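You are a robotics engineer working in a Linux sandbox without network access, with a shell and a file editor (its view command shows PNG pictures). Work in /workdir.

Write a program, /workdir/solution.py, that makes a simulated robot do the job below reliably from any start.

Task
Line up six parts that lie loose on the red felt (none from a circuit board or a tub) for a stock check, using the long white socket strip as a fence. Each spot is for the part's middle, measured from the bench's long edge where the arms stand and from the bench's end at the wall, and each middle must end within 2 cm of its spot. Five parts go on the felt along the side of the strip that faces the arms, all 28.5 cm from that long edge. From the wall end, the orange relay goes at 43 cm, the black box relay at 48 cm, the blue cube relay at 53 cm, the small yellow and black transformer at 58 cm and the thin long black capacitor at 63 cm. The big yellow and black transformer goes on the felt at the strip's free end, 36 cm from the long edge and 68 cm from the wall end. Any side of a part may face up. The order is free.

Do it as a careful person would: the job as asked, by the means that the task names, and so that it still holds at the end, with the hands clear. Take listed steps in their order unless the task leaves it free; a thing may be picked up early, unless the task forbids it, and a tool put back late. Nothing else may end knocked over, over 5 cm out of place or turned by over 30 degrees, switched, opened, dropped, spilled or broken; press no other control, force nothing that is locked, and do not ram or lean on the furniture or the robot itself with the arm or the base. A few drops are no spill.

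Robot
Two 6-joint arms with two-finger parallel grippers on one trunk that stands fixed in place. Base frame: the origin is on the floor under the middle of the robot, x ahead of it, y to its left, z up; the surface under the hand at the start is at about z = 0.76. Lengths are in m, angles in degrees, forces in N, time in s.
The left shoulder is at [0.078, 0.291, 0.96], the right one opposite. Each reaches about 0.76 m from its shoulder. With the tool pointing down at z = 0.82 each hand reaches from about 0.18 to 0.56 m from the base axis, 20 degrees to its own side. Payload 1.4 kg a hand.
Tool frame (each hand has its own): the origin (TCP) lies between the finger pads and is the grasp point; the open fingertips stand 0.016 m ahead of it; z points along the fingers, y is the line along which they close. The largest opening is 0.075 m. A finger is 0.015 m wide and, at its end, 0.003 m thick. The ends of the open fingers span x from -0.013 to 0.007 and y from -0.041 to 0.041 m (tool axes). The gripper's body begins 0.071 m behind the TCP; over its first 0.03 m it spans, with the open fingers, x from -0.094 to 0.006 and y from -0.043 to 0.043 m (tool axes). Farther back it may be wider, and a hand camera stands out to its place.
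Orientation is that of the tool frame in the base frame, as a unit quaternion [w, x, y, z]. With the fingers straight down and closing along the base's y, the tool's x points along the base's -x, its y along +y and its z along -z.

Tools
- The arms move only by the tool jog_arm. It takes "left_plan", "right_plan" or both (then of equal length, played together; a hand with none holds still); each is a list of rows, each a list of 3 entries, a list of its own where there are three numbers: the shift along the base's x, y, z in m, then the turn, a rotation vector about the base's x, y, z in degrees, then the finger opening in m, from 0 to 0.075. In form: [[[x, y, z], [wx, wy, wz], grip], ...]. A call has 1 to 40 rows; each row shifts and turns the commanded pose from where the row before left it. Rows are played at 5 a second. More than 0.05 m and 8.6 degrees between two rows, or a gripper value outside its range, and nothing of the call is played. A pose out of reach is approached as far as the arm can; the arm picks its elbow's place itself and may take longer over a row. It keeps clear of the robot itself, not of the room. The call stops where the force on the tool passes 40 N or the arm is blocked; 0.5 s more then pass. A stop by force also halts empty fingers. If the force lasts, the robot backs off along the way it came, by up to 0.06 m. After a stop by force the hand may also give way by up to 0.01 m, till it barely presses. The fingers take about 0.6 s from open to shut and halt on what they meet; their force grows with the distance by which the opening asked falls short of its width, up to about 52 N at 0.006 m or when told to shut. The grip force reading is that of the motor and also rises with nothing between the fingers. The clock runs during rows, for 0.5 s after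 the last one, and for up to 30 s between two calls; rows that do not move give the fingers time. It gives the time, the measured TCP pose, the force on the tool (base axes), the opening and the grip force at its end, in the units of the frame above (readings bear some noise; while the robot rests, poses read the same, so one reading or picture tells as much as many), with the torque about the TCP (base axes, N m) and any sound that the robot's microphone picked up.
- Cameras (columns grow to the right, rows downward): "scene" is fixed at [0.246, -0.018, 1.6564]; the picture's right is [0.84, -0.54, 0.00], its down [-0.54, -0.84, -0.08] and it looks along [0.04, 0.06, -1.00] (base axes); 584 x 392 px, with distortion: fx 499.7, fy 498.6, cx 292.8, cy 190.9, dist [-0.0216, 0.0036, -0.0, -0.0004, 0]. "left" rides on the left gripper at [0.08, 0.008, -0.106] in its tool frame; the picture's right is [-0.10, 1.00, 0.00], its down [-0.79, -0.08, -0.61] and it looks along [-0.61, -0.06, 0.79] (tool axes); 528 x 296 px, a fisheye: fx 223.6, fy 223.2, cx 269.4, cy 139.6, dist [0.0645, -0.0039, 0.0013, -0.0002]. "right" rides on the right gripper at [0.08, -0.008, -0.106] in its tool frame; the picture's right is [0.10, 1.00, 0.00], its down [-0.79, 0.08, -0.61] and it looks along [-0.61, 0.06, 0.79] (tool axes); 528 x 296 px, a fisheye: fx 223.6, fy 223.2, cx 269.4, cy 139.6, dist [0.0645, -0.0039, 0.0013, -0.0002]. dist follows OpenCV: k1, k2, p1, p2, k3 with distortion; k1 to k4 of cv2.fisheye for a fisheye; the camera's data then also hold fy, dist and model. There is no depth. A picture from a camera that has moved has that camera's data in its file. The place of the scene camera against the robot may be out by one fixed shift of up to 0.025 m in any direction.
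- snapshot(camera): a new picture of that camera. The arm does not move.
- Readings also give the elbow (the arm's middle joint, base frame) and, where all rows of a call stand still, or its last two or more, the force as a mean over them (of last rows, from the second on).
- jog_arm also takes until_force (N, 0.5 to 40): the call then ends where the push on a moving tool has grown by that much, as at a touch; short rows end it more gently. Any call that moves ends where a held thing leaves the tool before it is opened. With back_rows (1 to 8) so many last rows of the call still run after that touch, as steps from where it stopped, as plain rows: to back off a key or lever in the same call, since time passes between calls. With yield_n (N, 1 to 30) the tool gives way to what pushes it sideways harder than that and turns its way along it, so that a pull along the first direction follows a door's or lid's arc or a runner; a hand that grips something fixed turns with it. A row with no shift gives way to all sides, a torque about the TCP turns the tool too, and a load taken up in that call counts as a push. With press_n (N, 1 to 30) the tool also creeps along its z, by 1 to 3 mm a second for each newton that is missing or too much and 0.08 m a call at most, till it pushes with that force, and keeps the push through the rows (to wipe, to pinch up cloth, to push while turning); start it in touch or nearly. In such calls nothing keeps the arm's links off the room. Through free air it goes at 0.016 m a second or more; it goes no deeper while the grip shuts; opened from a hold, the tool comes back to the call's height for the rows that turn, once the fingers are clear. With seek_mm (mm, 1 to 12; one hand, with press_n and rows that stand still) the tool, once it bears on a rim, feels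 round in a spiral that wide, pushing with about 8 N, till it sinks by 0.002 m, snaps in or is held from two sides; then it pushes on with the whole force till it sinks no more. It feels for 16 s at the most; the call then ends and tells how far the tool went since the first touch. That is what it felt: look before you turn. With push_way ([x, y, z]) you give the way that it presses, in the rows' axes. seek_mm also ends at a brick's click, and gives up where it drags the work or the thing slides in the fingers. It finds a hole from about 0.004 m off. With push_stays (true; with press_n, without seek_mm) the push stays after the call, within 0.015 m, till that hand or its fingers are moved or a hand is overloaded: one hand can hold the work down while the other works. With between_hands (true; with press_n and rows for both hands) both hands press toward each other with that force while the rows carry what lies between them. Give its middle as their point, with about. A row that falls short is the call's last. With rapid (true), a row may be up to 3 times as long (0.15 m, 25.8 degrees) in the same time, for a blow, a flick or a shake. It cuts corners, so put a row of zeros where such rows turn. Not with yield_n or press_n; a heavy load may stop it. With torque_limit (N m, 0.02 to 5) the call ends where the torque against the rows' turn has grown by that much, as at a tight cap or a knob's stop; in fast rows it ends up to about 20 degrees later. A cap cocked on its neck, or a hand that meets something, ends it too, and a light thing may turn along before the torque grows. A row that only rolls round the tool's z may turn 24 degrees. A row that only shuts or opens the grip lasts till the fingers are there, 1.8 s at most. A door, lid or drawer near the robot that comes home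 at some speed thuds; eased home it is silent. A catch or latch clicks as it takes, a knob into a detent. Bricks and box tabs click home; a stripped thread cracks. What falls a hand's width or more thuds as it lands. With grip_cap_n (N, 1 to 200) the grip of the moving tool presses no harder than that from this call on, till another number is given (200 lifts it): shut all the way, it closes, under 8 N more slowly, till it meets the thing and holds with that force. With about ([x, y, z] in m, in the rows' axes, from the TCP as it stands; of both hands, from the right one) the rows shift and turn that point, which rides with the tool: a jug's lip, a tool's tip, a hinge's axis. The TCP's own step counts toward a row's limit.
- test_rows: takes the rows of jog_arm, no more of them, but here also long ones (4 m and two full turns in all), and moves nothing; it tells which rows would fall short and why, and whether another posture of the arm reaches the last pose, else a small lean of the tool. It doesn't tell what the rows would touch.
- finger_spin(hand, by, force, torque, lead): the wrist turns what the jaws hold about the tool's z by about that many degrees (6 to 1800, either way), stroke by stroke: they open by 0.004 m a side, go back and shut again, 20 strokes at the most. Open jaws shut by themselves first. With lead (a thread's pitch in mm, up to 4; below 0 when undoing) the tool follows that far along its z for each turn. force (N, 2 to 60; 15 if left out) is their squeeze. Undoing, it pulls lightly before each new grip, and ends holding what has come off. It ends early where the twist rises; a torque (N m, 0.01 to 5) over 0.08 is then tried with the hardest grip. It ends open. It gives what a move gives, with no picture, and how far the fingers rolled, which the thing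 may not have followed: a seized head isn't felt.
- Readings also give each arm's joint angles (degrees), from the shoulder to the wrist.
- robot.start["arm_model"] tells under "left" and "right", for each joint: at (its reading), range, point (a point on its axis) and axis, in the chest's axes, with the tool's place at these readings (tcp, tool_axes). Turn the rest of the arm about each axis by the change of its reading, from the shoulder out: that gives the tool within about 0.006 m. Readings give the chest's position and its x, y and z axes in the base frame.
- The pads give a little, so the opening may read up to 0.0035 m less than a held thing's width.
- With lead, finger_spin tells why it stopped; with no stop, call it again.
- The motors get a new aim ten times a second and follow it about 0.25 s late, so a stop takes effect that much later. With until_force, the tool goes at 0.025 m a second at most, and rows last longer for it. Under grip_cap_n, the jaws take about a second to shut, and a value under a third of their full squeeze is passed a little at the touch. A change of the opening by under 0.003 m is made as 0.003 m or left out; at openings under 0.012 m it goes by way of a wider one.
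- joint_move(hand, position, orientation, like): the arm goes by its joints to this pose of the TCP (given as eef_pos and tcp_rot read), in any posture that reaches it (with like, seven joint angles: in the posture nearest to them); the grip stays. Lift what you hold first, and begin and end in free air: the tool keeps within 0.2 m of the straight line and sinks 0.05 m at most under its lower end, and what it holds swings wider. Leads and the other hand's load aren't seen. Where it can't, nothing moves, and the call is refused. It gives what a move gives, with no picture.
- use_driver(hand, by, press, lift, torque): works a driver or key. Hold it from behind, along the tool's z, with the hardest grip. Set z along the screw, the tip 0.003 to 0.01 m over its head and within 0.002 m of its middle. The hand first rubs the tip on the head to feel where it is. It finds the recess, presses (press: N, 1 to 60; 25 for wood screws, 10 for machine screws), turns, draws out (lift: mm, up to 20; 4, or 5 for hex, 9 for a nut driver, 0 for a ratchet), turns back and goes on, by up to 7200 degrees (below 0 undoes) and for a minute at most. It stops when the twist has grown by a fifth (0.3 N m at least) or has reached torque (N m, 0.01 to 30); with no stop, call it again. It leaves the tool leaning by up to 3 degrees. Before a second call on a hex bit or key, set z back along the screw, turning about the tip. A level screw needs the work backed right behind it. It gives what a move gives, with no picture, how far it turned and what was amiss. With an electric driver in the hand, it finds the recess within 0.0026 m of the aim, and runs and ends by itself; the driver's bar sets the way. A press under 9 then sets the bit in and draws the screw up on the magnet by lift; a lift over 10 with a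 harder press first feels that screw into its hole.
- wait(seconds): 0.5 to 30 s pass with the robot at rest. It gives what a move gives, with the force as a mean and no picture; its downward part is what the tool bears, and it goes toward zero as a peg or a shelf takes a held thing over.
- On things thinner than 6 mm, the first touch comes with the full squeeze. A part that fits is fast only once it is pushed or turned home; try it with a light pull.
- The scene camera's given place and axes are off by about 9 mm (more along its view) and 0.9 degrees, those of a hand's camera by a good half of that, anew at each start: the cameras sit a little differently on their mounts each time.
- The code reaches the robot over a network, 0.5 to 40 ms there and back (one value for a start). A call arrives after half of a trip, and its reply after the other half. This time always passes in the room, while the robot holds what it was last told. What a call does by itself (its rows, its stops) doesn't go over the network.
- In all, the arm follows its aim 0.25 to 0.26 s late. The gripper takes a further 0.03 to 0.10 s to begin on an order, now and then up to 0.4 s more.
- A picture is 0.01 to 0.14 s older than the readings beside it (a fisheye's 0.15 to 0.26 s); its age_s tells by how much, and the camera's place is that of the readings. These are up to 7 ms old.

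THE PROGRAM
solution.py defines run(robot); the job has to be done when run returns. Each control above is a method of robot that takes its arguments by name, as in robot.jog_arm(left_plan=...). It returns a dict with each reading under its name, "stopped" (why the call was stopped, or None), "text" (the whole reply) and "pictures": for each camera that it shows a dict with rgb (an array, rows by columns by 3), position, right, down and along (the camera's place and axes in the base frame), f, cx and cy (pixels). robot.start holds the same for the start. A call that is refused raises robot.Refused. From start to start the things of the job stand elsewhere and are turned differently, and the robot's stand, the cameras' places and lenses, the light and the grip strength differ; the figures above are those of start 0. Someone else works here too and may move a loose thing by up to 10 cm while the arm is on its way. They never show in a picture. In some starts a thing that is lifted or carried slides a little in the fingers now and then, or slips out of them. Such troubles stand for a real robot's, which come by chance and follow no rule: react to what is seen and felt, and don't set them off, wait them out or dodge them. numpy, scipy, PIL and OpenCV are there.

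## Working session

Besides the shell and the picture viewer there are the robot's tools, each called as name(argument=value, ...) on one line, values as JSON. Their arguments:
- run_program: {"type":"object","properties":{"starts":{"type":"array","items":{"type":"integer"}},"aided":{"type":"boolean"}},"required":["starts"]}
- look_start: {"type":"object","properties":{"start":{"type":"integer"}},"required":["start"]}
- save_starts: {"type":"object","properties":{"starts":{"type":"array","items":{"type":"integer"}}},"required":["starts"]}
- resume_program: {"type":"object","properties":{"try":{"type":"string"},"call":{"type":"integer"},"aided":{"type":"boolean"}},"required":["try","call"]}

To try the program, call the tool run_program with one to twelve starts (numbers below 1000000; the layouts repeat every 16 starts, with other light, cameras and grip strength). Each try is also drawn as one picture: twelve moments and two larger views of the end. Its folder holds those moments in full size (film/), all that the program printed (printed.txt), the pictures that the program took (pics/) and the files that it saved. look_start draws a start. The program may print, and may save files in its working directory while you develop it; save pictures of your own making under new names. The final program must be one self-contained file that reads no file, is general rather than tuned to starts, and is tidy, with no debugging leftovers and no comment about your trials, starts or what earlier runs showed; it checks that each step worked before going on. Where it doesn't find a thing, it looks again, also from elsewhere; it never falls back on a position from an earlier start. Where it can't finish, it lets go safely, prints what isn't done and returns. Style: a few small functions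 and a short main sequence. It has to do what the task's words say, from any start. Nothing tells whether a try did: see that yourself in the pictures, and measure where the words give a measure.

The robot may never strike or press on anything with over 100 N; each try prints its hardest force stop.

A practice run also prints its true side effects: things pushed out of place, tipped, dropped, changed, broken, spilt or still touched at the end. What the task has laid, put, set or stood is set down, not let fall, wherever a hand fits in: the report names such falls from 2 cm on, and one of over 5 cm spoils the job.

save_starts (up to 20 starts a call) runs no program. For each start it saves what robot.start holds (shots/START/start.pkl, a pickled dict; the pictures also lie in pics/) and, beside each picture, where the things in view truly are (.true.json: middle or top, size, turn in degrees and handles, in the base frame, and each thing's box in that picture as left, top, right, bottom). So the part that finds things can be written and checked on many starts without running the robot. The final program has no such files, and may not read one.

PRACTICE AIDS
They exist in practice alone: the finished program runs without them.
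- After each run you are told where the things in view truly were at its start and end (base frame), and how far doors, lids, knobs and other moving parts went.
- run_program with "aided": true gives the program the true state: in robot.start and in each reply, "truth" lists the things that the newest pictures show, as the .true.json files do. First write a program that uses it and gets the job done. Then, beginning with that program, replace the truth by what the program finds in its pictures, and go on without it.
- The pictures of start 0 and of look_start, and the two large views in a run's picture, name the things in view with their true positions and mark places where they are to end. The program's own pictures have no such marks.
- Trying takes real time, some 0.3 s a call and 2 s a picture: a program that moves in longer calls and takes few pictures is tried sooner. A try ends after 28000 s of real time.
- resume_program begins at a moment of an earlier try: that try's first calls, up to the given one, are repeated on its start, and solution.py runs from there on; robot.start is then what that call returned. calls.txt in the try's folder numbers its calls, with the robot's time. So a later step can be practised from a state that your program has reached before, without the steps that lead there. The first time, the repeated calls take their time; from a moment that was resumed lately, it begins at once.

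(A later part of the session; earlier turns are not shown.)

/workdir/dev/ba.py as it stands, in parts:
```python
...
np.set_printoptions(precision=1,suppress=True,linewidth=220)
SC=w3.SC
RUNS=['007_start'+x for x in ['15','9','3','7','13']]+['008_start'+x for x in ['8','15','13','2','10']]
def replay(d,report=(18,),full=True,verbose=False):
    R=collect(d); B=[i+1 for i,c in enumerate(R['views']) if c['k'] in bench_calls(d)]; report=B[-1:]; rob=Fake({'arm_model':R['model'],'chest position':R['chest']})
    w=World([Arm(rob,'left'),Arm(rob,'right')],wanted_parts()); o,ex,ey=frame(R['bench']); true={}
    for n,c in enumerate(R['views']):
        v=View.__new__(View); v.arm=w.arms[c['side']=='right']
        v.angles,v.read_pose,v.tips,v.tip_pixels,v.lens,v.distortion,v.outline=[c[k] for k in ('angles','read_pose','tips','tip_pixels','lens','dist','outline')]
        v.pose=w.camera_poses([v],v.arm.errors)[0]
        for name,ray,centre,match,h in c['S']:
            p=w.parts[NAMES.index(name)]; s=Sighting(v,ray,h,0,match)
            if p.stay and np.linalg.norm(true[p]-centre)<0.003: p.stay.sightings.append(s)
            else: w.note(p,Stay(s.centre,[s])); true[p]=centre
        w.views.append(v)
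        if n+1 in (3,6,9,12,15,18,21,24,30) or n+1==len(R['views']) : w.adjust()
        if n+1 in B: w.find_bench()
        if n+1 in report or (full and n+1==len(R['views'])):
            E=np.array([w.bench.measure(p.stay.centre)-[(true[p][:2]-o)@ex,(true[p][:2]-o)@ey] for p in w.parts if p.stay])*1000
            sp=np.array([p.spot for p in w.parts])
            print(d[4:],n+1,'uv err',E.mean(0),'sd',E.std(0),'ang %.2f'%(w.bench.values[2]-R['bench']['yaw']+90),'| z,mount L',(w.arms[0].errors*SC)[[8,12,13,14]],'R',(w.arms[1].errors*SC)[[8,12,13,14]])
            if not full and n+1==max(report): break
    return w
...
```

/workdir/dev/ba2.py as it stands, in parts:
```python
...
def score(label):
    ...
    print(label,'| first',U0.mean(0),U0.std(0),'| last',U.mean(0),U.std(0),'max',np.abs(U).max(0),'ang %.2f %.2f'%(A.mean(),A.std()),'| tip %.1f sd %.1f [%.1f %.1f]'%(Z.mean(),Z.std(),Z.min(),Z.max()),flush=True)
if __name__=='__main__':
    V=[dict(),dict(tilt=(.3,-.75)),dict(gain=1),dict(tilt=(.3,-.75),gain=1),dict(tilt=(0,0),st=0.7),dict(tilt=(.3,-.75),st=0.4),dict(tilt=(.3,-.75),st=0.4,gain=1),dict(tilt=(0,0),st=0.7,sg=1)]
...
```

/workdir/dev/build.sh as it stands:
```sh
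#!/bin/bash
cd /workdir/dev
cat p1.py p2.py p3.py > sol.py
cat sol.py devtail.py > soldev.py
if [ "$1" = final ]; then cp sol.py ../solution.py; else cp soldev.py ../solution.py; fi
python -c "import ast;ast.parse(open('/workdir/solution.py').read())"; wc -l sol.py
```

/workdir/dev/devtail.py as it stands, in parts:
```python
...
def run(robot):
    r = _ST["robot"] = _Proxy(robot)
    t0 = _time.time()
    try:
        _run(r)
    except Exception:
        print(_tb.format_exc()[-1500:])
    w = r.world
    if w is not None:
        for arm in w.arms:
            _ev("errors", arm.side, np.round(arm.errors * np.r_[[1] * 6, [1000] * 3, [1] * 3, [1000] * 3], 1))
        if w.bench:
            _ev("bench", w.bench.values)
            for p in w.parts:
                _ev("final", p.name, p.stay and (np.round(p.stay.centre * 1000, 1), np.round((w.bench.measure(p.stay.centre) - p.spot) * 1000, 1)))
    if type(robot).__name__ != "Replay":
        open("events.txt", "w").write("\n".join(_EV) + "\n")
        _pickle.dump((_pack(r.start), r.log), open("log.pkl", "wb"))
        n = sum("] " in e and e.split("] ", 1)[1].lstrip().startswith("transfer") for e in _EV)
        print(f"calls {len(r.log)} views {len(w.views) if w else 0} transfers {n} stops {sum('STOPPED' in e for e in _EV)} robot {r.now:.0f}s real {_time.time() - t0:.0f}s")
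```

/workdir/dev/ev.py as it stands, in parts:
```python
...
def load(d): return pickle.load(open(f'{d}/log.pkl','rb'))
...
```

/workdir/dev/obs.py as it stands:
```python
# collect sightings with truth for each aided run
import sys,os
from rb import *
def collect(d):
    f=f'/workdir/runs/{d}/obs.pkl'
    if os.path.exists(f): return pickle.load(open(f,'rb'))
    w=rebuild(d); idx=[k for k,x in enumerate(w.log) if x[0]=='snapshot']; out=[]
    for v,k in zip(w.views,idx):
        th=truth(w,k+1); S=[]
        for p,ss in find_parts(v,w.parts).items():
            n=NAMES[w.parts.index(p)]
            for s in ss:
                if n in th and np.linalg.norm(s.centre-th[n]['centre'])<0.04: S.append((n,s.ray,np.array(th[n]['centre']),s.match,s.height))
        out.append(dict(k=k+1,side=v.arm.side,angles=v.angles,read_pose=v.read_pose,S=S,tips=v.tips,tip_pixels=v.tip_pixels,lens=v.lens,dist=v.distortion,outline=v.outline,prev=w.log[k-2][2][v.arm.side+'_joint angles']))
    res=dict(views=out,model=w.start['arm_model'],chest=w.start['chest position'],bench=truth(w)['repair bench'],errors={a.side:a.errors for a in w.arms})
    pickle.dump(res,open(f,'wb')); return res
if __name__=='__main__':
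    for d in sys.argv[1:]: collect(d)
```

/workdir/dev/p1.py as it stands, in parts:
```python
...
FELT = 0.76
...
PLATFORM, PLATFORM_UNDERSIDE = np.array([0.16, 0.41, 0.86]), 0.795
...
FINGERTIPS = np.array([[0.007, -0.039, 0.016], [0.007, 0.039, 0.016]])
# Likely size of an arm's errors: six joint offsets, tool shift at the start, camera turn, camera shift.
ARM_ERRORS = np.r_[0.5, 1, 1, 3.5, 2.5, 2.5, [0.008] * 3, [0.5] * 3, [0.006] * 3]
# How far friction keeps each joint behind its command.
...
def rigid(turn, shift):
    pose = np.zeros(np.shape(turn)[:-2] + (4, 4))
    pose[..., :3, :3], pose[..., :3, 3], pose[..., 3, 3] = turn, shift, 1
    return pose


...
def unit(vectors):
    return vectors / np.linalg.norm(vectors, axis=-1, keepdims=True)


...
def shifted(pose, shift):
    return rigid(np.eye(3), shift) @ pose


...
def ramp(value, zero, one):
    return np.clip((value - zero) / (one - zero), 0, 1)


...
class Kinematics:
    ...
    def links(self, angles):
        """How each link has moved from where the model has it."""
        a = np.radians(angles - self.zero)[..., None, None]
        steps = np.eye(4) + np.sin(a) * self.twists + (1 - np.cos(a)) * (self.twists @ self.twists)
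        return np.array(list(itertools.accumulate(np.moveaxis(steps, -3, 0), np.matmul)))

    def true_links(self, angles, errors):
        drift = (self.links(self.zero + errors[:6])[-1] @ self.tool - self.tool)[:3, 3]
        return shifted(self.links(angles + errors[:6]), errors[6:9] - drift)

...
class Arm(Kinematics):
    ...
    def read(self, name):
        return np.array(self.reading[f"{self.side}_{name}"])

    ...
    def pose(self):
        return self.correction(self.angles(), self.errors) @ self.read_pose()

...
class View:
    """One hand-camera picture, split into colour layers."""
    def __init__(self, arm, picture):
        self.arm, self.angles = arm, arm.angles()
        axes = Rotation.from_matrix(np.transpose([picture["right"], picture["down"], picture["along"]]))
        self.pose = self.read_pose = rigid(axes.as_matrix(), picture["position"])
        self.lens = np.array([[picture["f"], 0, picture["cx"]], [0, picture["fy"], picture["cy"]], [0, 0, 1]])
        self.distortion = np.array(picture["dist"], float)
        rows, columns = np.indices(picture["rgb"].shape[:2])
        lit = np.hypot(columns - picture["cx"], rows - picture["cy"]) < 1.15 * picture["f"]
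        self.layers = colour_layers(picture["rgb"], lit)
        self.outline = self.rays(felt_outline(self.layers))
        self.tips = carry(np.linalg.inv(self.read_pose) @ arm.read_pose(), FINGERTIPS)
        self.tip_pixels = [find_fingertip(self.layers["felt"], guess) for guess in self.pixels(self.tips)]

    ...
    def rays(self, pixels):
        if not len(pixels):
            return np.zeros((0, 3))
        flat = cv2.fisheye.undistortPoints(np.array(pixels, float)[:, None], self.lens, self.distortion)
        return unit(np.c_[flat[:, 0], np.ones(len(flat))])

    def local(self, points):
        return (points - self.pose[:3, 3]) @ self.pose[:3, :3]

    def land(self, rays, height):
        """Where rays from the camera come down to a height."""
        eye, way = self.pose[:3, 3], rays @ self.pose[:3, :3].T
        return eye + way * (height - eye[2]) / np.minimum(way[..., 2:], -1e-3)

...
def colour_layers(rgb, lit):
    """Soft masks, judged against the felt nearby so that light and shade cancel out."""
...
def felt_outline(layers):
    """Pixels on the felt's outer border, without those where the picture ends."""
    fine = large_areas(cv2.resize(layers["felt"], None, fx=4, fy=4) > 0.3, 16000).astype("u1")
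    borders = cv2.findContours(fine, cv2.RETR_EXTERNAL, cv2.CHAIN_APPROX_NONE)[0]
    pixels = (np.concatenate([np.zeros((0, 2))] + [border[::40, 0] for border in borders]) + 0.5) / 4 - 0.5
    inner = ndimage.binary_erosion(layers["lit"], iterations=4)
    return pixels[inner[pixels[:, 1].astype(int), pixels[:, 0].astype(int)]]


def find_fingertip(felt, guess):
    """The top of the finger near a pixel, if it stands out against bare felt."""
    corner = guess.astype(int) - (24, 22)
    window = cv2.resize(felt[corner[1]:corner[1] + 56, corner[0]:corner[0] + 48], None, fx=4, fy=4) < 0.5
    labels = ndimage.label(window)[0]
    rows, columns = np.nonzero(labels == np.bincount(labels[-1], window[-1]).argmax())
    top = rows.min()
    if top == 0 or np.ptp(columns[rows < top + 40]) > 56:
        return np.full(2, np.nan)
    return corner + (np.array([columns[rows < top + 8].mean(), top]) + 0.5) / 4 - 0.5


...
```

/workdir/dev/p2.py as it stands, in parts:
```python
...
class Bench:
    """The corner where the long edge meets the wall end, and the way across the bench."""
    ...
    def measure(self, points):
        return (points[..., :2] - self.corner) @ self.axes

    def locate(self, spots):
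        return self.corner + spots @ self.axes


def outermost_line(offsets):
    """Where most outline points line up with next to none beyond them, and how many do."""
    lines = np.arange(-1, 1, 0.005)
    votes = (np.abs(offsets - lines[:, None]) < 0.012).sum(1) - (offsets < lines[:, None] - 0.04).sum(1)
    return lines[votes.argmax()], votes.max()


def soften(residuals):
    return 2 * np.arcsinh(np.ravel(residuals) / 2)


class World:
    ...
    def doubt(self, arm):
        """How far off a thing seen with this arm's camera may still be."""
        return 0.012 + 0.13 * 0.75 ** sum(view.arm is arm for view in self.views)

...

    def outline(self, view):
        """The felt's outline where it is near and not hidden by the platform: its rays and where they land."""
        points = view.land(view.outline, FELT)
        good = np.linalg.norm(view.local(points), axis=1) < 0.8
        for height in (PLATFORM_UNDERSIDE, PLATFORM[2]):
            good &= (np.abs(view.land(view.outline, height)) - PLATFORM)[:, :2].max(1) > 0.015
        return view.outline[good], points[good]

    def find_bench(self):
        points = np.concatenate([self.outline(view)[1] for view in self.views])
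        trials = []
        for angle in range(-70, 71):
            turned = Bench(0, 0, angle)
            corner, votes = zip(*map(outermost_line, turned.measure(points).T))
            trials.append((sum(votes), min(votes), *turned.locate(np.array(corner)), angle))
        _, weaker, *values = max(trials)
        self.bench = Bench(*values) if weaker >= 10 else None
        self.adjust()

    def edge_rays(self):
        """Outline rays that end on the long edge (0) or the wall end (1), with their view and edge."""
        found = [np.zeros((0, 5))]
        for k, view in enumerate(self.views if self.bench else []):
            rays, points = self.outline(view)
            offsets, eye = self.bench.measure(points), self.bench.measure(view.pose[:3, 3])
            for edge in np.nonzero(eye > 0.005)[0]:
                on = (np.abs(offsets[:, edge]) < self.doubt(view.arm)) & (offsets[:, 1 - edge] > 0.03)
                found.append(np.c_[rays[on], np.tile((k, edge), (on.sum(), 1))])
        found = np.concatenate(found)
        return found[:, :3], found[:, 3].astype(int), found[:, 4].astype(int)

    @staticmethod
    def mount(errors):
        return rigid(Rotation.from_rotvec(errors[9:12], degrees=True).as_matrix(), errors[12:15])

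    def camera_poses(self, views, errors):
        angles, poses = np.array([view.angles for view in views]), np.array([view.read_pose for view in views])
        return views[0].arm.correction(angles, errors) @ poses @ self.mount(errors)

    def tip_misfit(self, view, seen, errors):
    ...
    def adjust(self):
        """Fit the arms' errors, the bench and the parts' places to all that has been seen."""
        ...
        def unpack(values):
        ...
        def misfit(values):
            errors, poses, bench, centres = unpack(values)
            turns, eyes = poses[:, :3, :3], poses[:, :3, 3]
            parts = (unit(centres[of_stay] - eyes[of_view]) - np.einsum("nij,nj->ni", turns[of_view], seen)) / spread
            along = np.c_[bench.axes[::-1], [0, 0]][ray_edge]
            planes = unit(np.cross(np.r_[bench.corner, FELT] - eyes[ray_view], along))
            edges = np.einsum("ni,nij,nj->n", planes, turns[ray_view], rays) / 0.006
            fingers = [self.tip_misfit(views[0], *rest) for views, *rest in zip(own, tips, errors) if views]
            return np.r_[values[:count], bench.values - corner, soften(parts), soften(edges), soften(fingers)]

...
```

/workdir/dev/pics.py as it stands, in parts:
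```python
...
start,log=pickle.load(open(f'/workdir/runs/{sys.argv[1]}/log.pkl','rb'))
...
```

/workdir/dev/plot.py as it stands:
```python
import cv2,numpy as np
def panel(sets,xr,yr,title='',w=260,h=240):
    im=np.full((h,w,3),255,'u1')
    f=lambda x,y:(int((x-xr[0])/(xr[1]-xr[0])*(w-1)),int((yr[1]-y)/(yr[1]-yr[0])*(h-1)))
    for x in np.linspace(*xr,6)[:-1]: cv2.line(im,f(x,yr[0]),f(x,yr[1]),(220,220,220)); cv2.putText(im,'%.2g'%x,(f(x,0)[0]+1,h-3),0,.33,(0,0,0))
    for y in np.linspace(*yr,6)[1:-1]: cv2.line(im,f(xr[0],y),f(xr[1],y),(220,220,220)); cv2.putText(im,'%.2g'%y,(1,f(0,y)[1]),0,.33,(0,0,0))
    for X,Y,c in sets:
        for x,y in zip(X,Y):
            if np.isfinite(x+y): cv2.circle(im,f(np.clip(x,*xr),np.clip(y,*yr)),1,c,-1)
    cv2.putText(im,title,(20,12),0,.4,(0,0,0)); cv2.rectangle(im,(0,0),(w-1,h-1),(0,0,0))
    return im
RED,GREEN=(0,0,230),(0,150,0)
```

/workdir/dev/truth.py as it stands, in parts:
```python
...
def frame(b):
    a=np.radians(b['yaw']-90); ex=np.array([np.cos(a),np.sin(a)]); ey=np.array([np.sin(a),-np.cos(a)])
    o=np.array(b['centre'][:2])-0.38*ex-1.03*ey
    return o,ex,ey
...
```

View /workdir/dev/t.png

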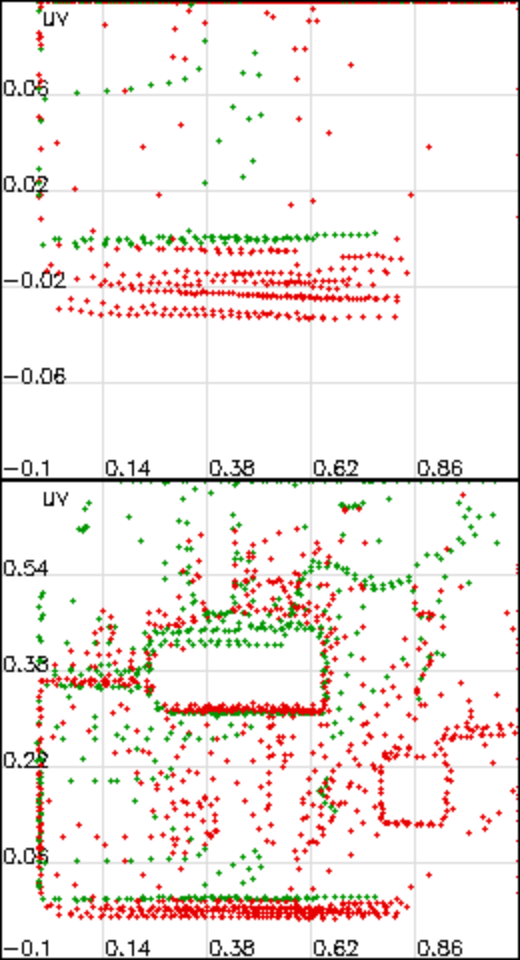

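```bash
cd /workdir/dev; export OMP_NUM_THREADS=1 OPENBLAS_NUM_THREADS=1; python - <<'EOF'
s=open('p1.py').read()
s=s.replace('''# Likely size of an arm's errors: six joint offsets, tool shift at the start, camera turn, camera shift.
ARM_ERRORS = np.r_[0.5, 1, 1, 3.5, 2.5, 2.5, [0.008] * 3, [0.5] * 3, [0.006] * 3]''',
'''# Likely size of an arm's errors: six joint offsets, tool shift at the start, camera turn, camera shift, tilt.
ARM_ERRORS = np.r_[0.5, 1, 1, 3.5, 2.5, 2.5, [0.008] * 3, [0.5] * 3, [0.006] * 3, [0.7] * 2]''')
s=s.replace('''        drift = (self.links(self.zero + errors[:6])[-1] @ self.tool - self.tool)[:3, 3]
        return shifted(self.links(angles + errors[:6]), errors[6:9] - drift)''',
'''        tilt = rigid(Rotation.from_euler("xy", errors[15:], degrees=True).as_matrix(), 0)
        drift = (tilt @ self.links(self.zero + errors[:6])[-1] @ self.tool - self.tool)[:3, 3]
        return shifted(tilt @ self.links(angles + errors[:6]), errors[6:9] - drift)''')
open('p1.py','w').write(s)
s=open('p2.py').read()
s=s.replace('''    votes = (np.abs(offsets - lines[:, None]) < 0.012).sum(1) - (offsets < lines[:, None] - 0.04).sum(1)
''','''    inward = offsets - lines[:, None]
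    votes = ramp(np.abs(inward), 0.018, 0.006).sum(1) - (inward < -0.04).sum(1)
''')
s=s.replace('''            good &= (np.abs(view.land(view.outline, height)) - PLATFORM)[:, :2].max(1) > 0.015
''','''            good &= (np.abs(view.land(view.outline, height)) - PLATFORM)[:, :2].max(1) > 0.015
        # From beside the bench, the felt seems to end at the foot of its front face instead of at the long edge.
        if self.bench and self.bench.measure(view.pose[:3, 3])[0] < 0.005:
            good &= self.bench.measure(points)[:, 0] > self.doubt(view.arm) + 0.02
''')
s=s.replace('''            offsets, eye = self.bench.measure(points), self.bench.measure(view.pose[:3, 3])
            for edge in np.nonzero(eye > 0.005)[0]:
''','''            offsets = self.bench.measure(points)
            for edge in (0, 1):
''')
open('p2.py','w').write(s)
s=open('devtail.py').read()
s=s.replace("np.r_[[1] * 6, [1000] * 3, [1] * 3, [1000] * 3]","np.r_[[1] * 6, [1000] * 3, [1] * 3, [1000] * 3, 1, 1]")
open('devtail.py','w').write(s)
s=open('ba.py').read()
s=s.replace("SC=w3.SC","SC=np.r_[w3.SC,1,1]")
open('ba.py','w').write(s)
s=open('ba2.py').read()
s=s[:s.index("if __name__")]
s+='''
def reoutline(d,thr):
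    R=collect(d); start,log=pickle.load(open(f'/workdir/runs/{d}/log.pkl','rb'))
    for c in R['views']:
        pic=unpack(log[c['k']-1][2])['pictures'][c['side']]
        rows,columns=np.indices(pic['rgb'].shape[:2]); lit=np.hypot(columns-pic['cx'],rows-pic['cy'])<1.15*pic['f']
        L=colour_layers(pic['rgb'],lit); L['felt']=L['felt']-(thr-0.3)
        v=View.__new__(View); v.lens,v.distortion=c['lens'],c['dist']; c['outline']=v.rays(felt_outline(L))
    return R
if __name__=='__main__':
    for thr in sys.argv[1:]:
        C={d:reoutline(d,float(thr)) for d in ba.RUNS}; ba.collect=lambda d:C[d]; score(thr)
'''
open('ba2.py','w').write(s)
EOF
./build.sh; (python ba2.py 0.3 0.6 > o0.txt 2>&1 & python ba2.py 0.4 0.5 > o1.txt 2>&1; wait); cat o0.txt o1.txt
```

```text
900 sol.py
0.3 | first [-0.6  1.1] [1.2 3.2] | last [0.4 3.6] [1.1 3.6] max [2.2 9.8] ang -0.21 0.25 | tip 0.9 sd 1.3 [-1.9 3.6]
0.6 | first [-2.4 -2.5] [2.1 3.2] | last [-0.9  0.4] [1.3 3.6] max [2.8 6.5] ang -0.19 0.27 | tip 0.6 sd 1.3 [-2.1 3.3]
0.4 | first [-1.6 -2.8] [6.  9.4] | last [-1.4  0.5] [4.4 5.7] max [14.  13.4] ang -0.17 0.29 | tip 1.1 sd 2.0 [-2.0 6.8]
0.5 | first [-1.7 -3.6] [6.7 9.3] | last [-1.9 -0.1] [4.7 4.2] max [15.4  7.9] ang -0.12 0.35 | tip 1.0 sd 2.1 [-2.1 7.2]
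```

```bash
cd /workdir/dev; export OMP_NUM_THREADS=1 OPENBLAS_NUM_THREADS=1; cat > x1.py <<'EOF'
from ba2 import *
C={d:reoutline(d,0.5) for d in ba.RUNS}; ba.collect=lambda d:C[d]
pickle.dump(C,open('C05.pkl','wb'))
for d in ba.RUNS: ba.replay(d)
EOF
python x1.py
```

```text
start15 18 uv err [12.   3.4] sd [4.  1.5] ang -1.87 | z,mount L [ 2.3 -3.3 -3.4 14.4] R [-0.6  5.7  3.8 -2.2]
start15 64 uv err [-1.3  4.4] sd [1.  0.7] ang -0.22 | z,mount L [ 0.6 -2.4 -3.6 10.7] R [-0.6  5.8  4.  -3. ]
start9 18 uv err [-0.2  2.3] sd [0.6 0.7] ang -0.54 | z,mount L [ 3.7 -1.1 -0.5  1.7] R [ 1.3  4.1  2.8 -4.1]
start9 39 uv err [1.5 7.8] sd [1.3 1.4] ang -0.25 | z,mount L [ 3.8 -1.  -0.5  1. ] R [ 0.   3.8  2.7 -3.9]
start3 18 uv err [-0.9 -0.1] sd [1.  1.2] ang -0.11 | z,mount L [ 2.7 -1.  -8.4  1.6] R [ 1.7 -0.8 -4.7  1.8]
start3 34 uv err [1.2 0.5] sd [0.8 1.6] ang -0.03 | z,mount L [ 1.3 -1.4 -8.5 -0.7] R [ 1.4 -1.  -4.6  1.3]
start7 18 uv err [-0.4 -1.6] sd [1.2 1.3] ang 0.03 | z,mount L [ 2.3 -0.5 -1.2 -1.1] R [ 3.   8.2 -0.1 -4.2]
start7 41 uv err [ 0.4 -3.1] sd [0.8 0.4] ang -0.13 | z,mount L [ 3.2 -0.4 -1.2 -1. ] R [ 3.   8.6 -0.5 -4.3]
start13 18 uv err [-3.  -0.6] sd [1.1 0.5] ang -0.22 | z,mount L [-2.5 -0.4 -2.5 -4.2] R [ 1.4  0.2 -4.   4. ]
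start13 33 uv err [-0.5  2. ] sd [1.  0.7] ang -0.04 | z,mount L [-2.3  0.5 -2.5 -6.4] R [ 1.   0.  -3.6  3.7]
start8 24 uv err [-2.8 -7.1] sd [1.3 0.7] ang -0.99 | z,mount L [ 0.5  1.4 -6.3 -5.9] R [-4.  -1.7  0.4  0.7]
start8 30 uv err [-2.6  1. ] sd [1.3 0.5] ang -0.90 | z,mount L [ 1.2  1.4 -6.6 -6.1] R [-4.2 -1.4  0.2  1. ]
start15 18 uv err [-17.3 -30.4] sd [1.9 1.4] ang 0.03 | z,mount L [-0.6 -3.8 -3.7 14.2] R [-3.2  5.7  3.3 -2.4]
start15 24 uv err [-15.4  -7.9] sd [1.3 2.4] ang 0.54 | z,mount L [ 2.  -2.7 -3.8 10.6] R [-3.3  5.9  4.1 -2. ]
start13 18 uv err [-3.  -0.4] sd [1.  0.6] ang -0.11 | z,mount L [-2.3 -0.3 -2.8 -4.4] R [ 1.3 -0.  -3.9  3.4]
start13 24 uv err [-2. -4.] sd [1.3 0.8] ang 0.02 | z,mount L [-3.8  0.9 -2.9 -7.1] R [ 2.5 -0.3 -3.9  2.8]
start2 18 uv err [ 0.2 -3. ] sd [0.5 0.6] ang -0.50 | z,mount L [ 0.9 -6.2 -5.8 -0.7] R [ 1.1 -4.1 -4.8 -8. ]
start2 24 uv err [0.4 0.1] sd [0.5 0.5] ang -0.33 | z,mount L [ 1.4 -6.1 -5.9 -1.6] R [ 0.  -4.3 -5.1 -8.9]
start10 18 uv err [-1.2  1.2] sd [1.  1.1] ang 0.07 | z,mount L [ 3.6  0.6 -1.6  5.4] R [ 1.2 -2.4 -1.4  7.5]
start10 24 uv err [-0.6 -2. ] sd [1.3 0.9] ang 0.13 | z,mount L [ 2.2  0.5 -1.6  4.9] R [ 2.2 -2.4 -1.2  7.7]
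```

```bash
cd /workdir/dev; export OMP_NUM_THREADS=1 OPENBLAS_NUM_THREADS=1; cat > x1.py <<'EOF'
from ba2 import *
from plot import *
C=pickle.load(open('C05.pkl','rb')); ba.collect=lambda d:C[d]
old=World.adjust
d=sys.argv[1]
R=C[d]; o,ex,ey=frame(R['bench']); B=Bench(*o,R['bench']['yaw']-90); print(B.values*[1000,1000,1])
P=[]
def adj(w):
    b=w.bench and w.bench.values.copy(); n=np.bincount(w.edge_rays()[2],minlength=2); old(w)
    if w.bench:
        print(len(w.views),b*[1000,1000,1],'->',w.bench.values*[1000,1000,1],n, [(a.errors*ba.SC)[[6,7,8,15,16]] for a in w.arms])
        S=[]
        for v in w.views:
            p=B.measure(w.outline(v)[1]); S.append((p[:,1],p[:,0],GREEN if v.arm.side=='left' else RED))
        e=B.measure(w.bench.locate(np.r_[np.c_[np.zeros(50),np.linspace(0,1,50)],np.c_[np.linspace(0,.5,30),np.zeros(30)]])); S.append((e[:,1],e[:,0],(255,0,0)))
        P.append(panel(S,(-0.15,1.1),(-0.15,0.6),str(len(w.views)),w=500,h=300))
World.adjust=adj
w=ba.replay(d,full=False)
cv2.imwrite('t.png',np.vstack([np.hstack(P[i:i+2]) for i in range(0,6,2)]))
EOF
python x1.py 008_start15
```

```text
[140. 640.   0.]
6 [140. 670.   0.] -> [148.1 660.    0. ] [17 28] [array([ 6.8,  5.2,  3.2, -0.1,  0.1]), array([-6.8, -5.2, -7.5, -0.1, -0.1])]
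9 [148.1 660.    0. ] -> [151.5 603.   -0.6] [25 34] [array([ 4.5,  7.5, -8.7, -0.1,  0. ]), array([-4.5, -7.5, -1.4,  0.2, -0.3])]
12 [151.5 603.   -0.6] -> [159.1 598.   -1. ] [18 43] [array([  4.2,   7.1, -11.4,  -0.2,   0. ]), array([-4.2, -7.1, -1.6, -0.1, -0.2])]
15 [159.1 598.   -1. ] -> [157.1 610.   -0.6] [17 50] [array([-0.1, 10.9,  0. , -0.7, -1.4]), array([  0.1, -10.9,  -2.1,   0.1,  -0.7])]
18 [157.1 610.   -0.6] -> [154.8 613.5  -0.2] [28 70] [array([-2.4, 11.3, -1. , -1.4, -1.7]), array([  2.4, -11.3,  -3. ,   0.3,  -0.6])]
18 [155. 610.   0.] -> [154.  615.2   0. ] [29 69] [array([-3.1, 11.4, -0.6, -1.4, -1.6]), array([  3.1, -11.4,  -3.2,   0.4,  -0.6])]
start15 18 uv err [-17.3 -30.4] sd [1.9 1.4] ang 0.03 | z,mount L [-0.6 -3.8 -3.7 14.2] R [-3.2  5.7  3.3 -2.4]
```

View /workdir/dev/t.png

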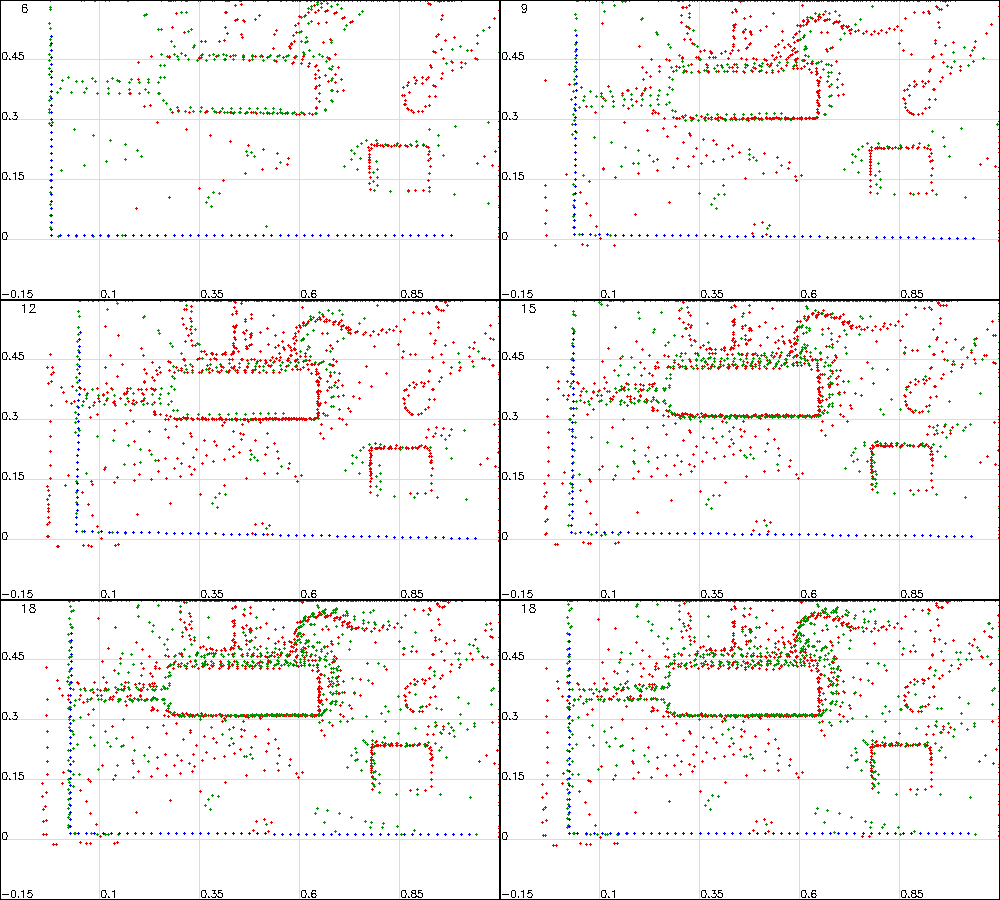

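```bash
cd /workdir/dev; cat pics.py; cat > x2.py <<'EOF'
from obs import *
d=sys.argv[1]; R=collect(d); start,log=pickle.load(open(f'/workdir/runs/{d}/log.pkl','rb')); I=[]
for n,c in list(enumerate(R['views']))[:18]:
    im=unpack(log[c['k']-1][2])['pictures'][c['side']]['rgb'][...,::-1].copy()
    cv2.putText(im,f"{n}{c['side'][0]}",(5,20),0,.7,(0,255,255),2); I.append(im)
cv2.imwrite('t.png',cv2.resize(np.vstack([np.hstack(I[i:i+3]) for i in range(0,18,3)]),None,fx=.85,fy=.85,interpolation=cv2.INTER_AREA))
EOF
python x2.py 008_start15
```

```text
import sys,pickle,cv2,numpy as np
from rb import unpack
start,log=pickle.load(open(f'/workdir/runs/{sys.argv[1]}/log.pkl','rb'))
ims=[]
for k in map(int,sys.argv[2:]):
    while log[k-1][0]!='snapshot': k+=1
    im=list(unpack(log[k-1][2])['pictures'].values())[0]['rgb'][...,::-1].copy(); cv2.putText(im,str(k),(3,15),0,.5,(0,255,0),1); ims.append(im)
while len(ims)%2: ims.append(ims[0]*0)
cv2.imwrite('/workdir/dev/t.png',np.vstack([np.hstack(ims[k:k+2]) for k in range(0,len(ims),2)]))
```

View /workdir/dev/t.png

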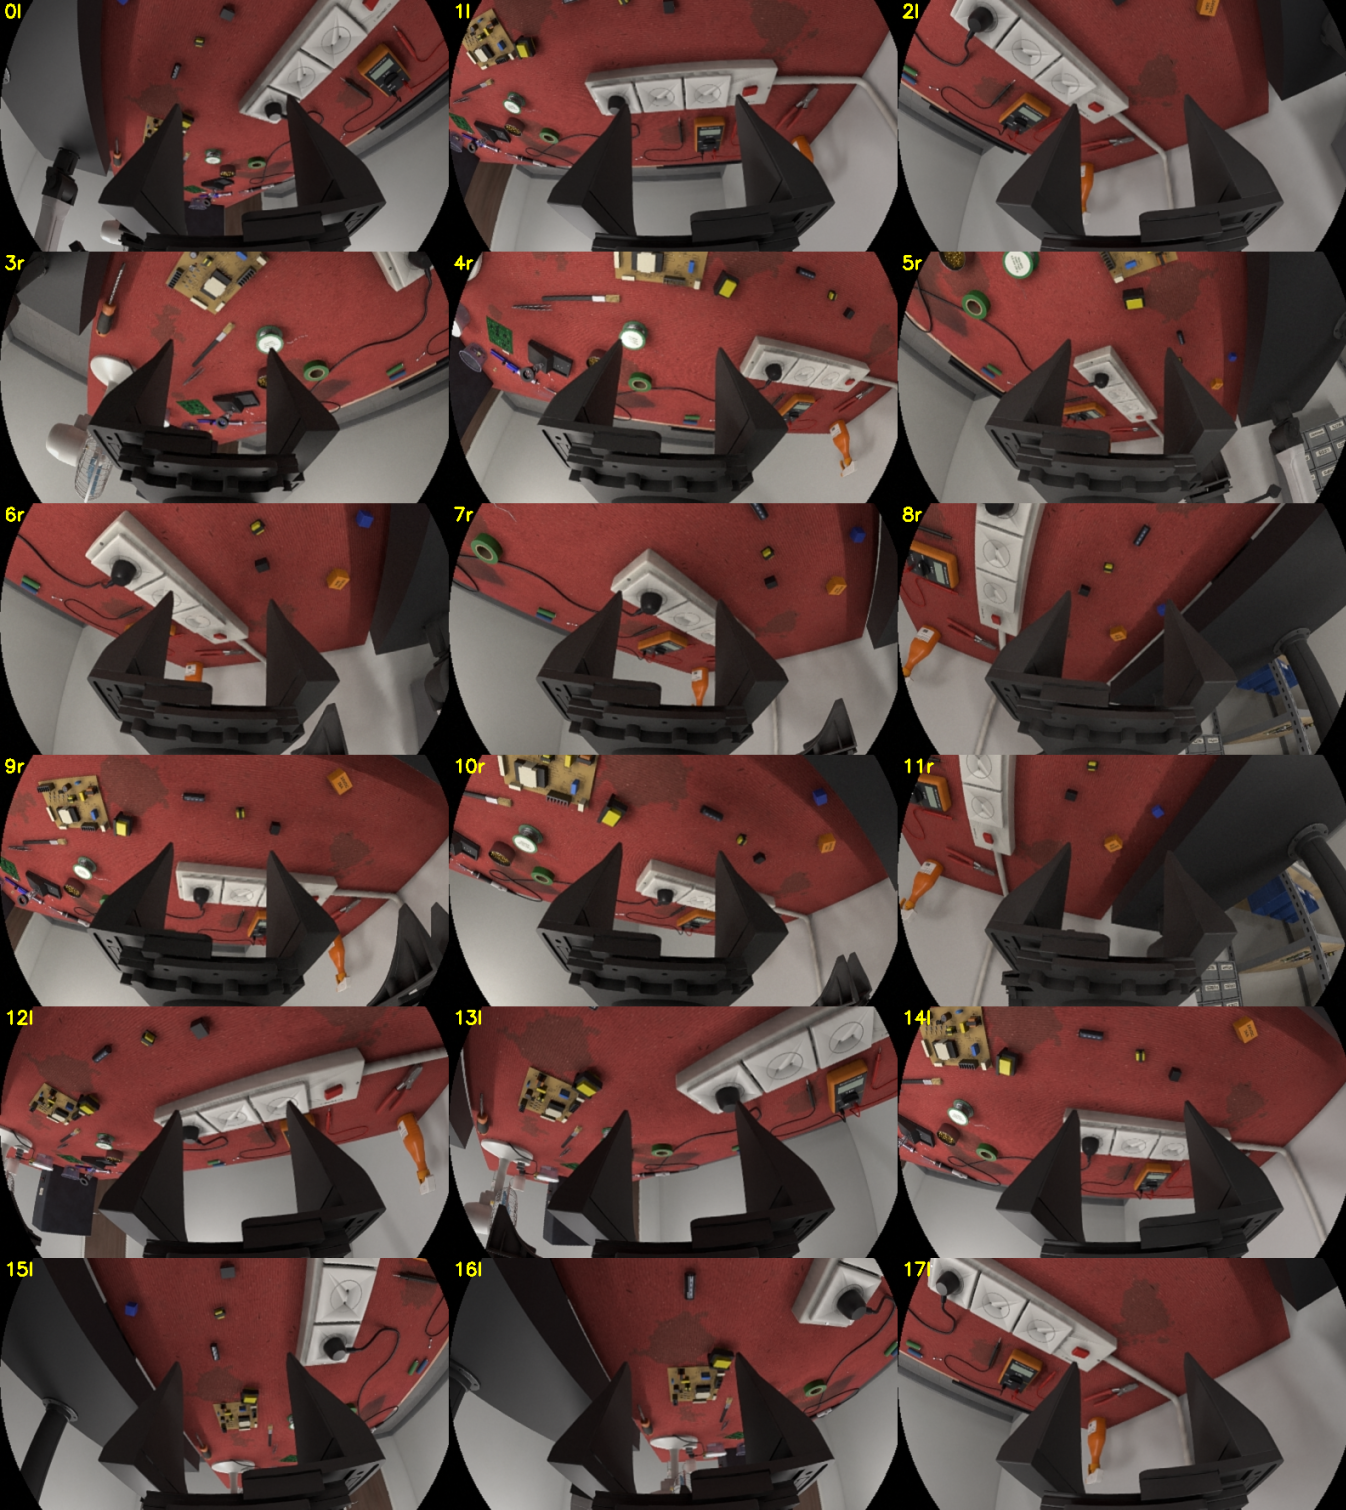

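```bash
cd /workdir/dev; export OMP_NUM_THREADS=1 OPENBLAS_NUM_THREADS=1; cp p1.py p1.bak; cp p2.py p2.bak; python - <<'EOF'
s=open('p1.py').read()
s=s.replace('''        self.outline = self.rays(felt_outline(self.layers))
''','''        self.outline = self.rays(felt_outline(self.layers))
        self.outline_planes = straight_planes(self.outline)
''')
s=s.replace('''fx=4, fy=4) > 0.3, 16000)''','''fx=4, fy=4) > 0.5, 16000)''').replace("border[::40, 0]","border[::20, 0]")
s=s.replace('''def find_fingertip(''','''def straight_planes(rays):
    """For each ray along an outline, the normal of the plane it shares with its neighbours; zero at bends."""
    window = np.array([np.roll(rays, step, 0) for step in range(-3, 4)])
    normals = unit(np.cross(window[0], window[-1]))
    return normals * (np.abs((window * normals).sum(-1)).max(0) < 0.004)[:, None]


def find_fingertip(''')
s=s.replace('''    return vectors / np.linalg.norm(vectors, axis=-1, keepdims=True)''','''    return vectors / (np.linalg.norm(vectors, axis=-1, keepdims=True) + 1e-12)''')
open('p1.py','w').write(s)
s=open('p2.py').read()
s=s.replace('''        return self.corner + spots @ self.axes

''','''        return self.corner + spots @ self.axes

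    def planes(self, eyes, edges):
        """Normals of the planes through an eye and the long edge (0) or the wall end (1)."""
        return unit(np.cross(np.r_[self.corner, FELT] - eyes, np.c_[self.axes[::-1], [0, 0]][edges]))

''')
old=s[s.index("def outermost_line"):s.index("def soften")]
s=s.replace(old,'''def outermost_line(offsets, parallel):
    """Where most outline points run along a line with next to none beyond it, and how many do."""
    lines = np.arange(-1, 1, 0.005)
    inward = offsets - lines[:, None]
    votes = ramp(np.abs(inward), 0.024, 0.008) @ parallel - 0.5 * (inward < -0.05).sum(1)
    return lines[votes.argmax()], votes.max()


''')
old=s[s.index("    def outline(self"):s.index("    @staticmethod")]
s=s.replace(old,'''    def outline(self, view):
        """The felt's outline where it is near and not hidden: its rays, where they land and their planes."""
        points, doubt = view.land(view.outline, FELT), self.doubt(view.arm)
        good = np.linalg.norm(view.local(points), axis=1) < 0.8
        for height in (PLATFORM_UNDERSIDE, PLATFORM[2]):
            good &= (np.abs(view.land(view.outline, height)) - PLATFORM)[:, :2].max(1) > 0.01 + doubt / 2
        # From beside the bench, the felt seems to end at the foot of its front face instead of at the long edge.
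        if self.bench and self.bench.measure(view.pose[:3, 3])[0] < 0.005:
            good &= self.bench.measure(points)[:, 0] > 0.03 + doubt
        return view.outline[good], points[good], view.outline_planes[good] @ view.pose[:3, :3].T

    def find_bench(self):
        _, points, planes = map(np.concatenate, zip(*map(self.outline, self.views)))
        trials = []
        for angle in range(-70, 71):
            turned = Bench(0, 0, angle)
            parallel = np.abs(turned.measure(unit(planes[:, :2]))) > 0.97
            corner, votes = zip(*map(outermost_line, turned.measure(points).T, parallel.T))
            trials.append((sum(votes), min(votes), *turned.locate(np.array(corner)), angle))
        _, weaker, *values = max(trials)
        self.bench = Bench(*values) if weaker >= 10 else None
        self.adjust()

    def edge_rays(self):
        """Outline rays that end on the long edge (0) or the wall end (1), with their view and edge."""
        found = [np.zeros((0, 5))]
        for k, view in enumerate(self.views if self.bench else []):
            rays, points, planes = self.outline(view)
            for edge, plane in enumerate(self.bench.planes(view.pose[:3, 3], [0, 1])):
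                on = np.abs(rays @ (plane @ view.pose[:3, :3])) < 0.03 + self.doubt(view.arm)
                on &= (np.abs(planes @ plane) > 0.99) & (self.bench.measure(points)[:, 1 - edge] > 0)
                found.append(np.c_[rays[on], np.tile((k, edge), (on.sum(), 1))])
        found = np.concatenate(found)
        return found[:, :3], found[:, 3].astype(int), found[:, 4].astype(int)

''')
s=s.replace('''            along = np.c_[bench.axes[::-1], [0, 0]][ray_edge]
            planes = unit(np.cross(np.r_[bench.corner, FELT] - eyes[ray_view], along))
            edges = np.einsum("ni,nij,nj->n", planes, turns[ray_view], rays) / 0.006
''','''            edges = np.einsum("ni,nij,nj->n", bench.planes(eyes[ray_view], ray_edge), turns[ray_view], rays) / 0.008
''')
open('p2.py','w').write(s)
s=open('ba.py').read()
s=s.replace("        v.pose=w.camera_poses","        v.outline_planes=straight_planes(v.outline)\n        v.pose=w.camera_poses")
s=s.replace("if n+1 in (3,6,9,12,15,18,21,24,30) or","if n+1<=18 or n+1 in (21,24,30) or")
open('ba.py','w').write(s)
s=open('ba2.py').read()
s=s.replace("(thr-0.3)","(thr-0.5)")
open('ba2.py','w').write(s)
EOF
./build.sh
cat > x3.py <<'EOF'
from ba2 import *
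C={d:reoutline(d,0.5) for d in ba.RUNS}; ba.collect=lambda d:C[d]
pickle.dump(C,open('C05.pkl','wb'))
old=sol.outermost_line
def fb(w,old=World.find_bench):
    old(w); print('   find_bench',len(w.views),w.bench and np.bincount(w.edge_rays()[2],minlength=2))
World.find_bench=fb
for d in ba.RUNS: ba.replay(d)
EOF
python x3.py 2>&1 | cut -c1-90
```

```text
911 sol.py
   find_bench 6 [0 9]
   find_bench 18 [0 6]
start15 18 uv err [-417.6   42.7] sd [17.7  9.7] ang -8.99 | z,mount L [ 1.6 -3.5 -3.2 14.
start15 64 uv err [-419.8   46.2] sd [13.5 15.2] ang -8.77 | z,mount L [ 0.5 -2.9 -3.8 10.
   find_bench 6 None
   find_bench 18 [255  60]
start9 18 uv err [0.1 4. ] sd [0.6 0.6] ang -0.53 | z,mount L [ 3.9 -1.  -0.5  1.8] R [ 1.
start9 39 uv err [1.6 8.2] sd [1.4 1.4] ang -0.23 | z,mount L [ 3.8 -1.  -0.5  0.9] R [-0.
   find_bench 6 [75 27]
   find_bench 18 [265 116]
start3 18 uv err [-0.8 -1.4] sd [0.9 1.2] ang -0.13 | z,mount L [ 2.6 -0.9 -8.2  2. ] R [ 
start3 34 uv err [ 0.9 -0.6] sd [0.8 1.5] ang -0.04 | z,mount L [ 1.1 -1.  -8.4 -0.3] R [ 
   find_bench 6 [31 27]
   find_bench 18 [113 116]
start7 18 uv err [-0.3 -2.3] sd [1.1 1.4] ang 0.06 | z,mount L [ 3.2 -0.5 -1.2 -1. ] R [ 3
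start7 41 uv err [ 0.5 -2.6] sd [0.8 0.4] ang -0.13 | z,mount L [ 3.8 -0.3 -1.1 -0.9] R [ 
   find_bench 6 [43 80]
   find_bench 18 [199 181]
start13 18 uv err [-2.4 -1.8] sd [1.1 0.3] ang -0.44 | z,mount L [-2.3 -0.3 -2.6 -4.1] R [
start13 33 uv err [-0.3  1.4] sd [1.  0.6] ang -0.09 | z,mount L [-2.1  0.6 -2.5 -6.3] R [
   find_bench 6 None
   find_bench 12 [119  11]
   find_bench 24 [175  39]
start8 24 uv err [-2.6 -5.9] sd [1.1 0.7] ang -0.93 | z,mount L [ 0.5  1.5 -6.3 -5.7] R [-
start8 30 uv err [-2.5  2.8] sd [1.2 0.4] ang -0.83 | z,mount L [ 1.4  1.5 -6.6 -6.1] R [-
   find_bench 6 [ 0 10]
   find_bench 18 [0 9]
start15 18 uv err [-422.9   26.1] sd [13.7  7.2] ang -6.99 | z,mount L [ 1.5 -3.7 -3.1 14.
start15 24 uv err [-422.8   37.4] sd [13.1  6.6] ang -6.89 | z,mount L [ 2.7 -3.5 -3.3 14.
   find_bench 6 [39 81]
   find_bench 18 [192 180]
start13 18 uv err [-2.4 -1.3] sd [1.1 0.4] ang -0.22 | z,mount L [-2.2 -0.2 -2.7 -4.2] R [
start13 24 uv err [-1.6 -3.3] sd [1.4 0.7] ang -0.07 | z,mount L [-3.6  0.9 -2.8 -6.9] R [
   find_bench 6 [114  21]
   find_bench 18 [283  84]
start2 18 uv err [ 0.3 -1.5] sd [0.5 0.5] ang -0.52 | z,mount L [ 1.6 -6.2 -5.7 -0.6] R [ 
start2 24 uv err [0.5 1.7] sd [0.5 0.5] ang -0.35 | z,mount L [ 2.4 -6.1 -5.7 -1.3] R [ 0.
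   find_bench 6 [61 24]
   find_bench 18 [257  91]
start10 18 uv err [-1.1  0.8] sd [1. 1.] ang 0.06 | z,mount L [ 3.   0.6 -1.6  5.4] R [ 1.
start10 24 uv err [-0.6 -3.2] sd [1.2 0.9] ang 0.13 | z,mount L [ 0.9  0.6 -1.8  4.8] R [ 
```

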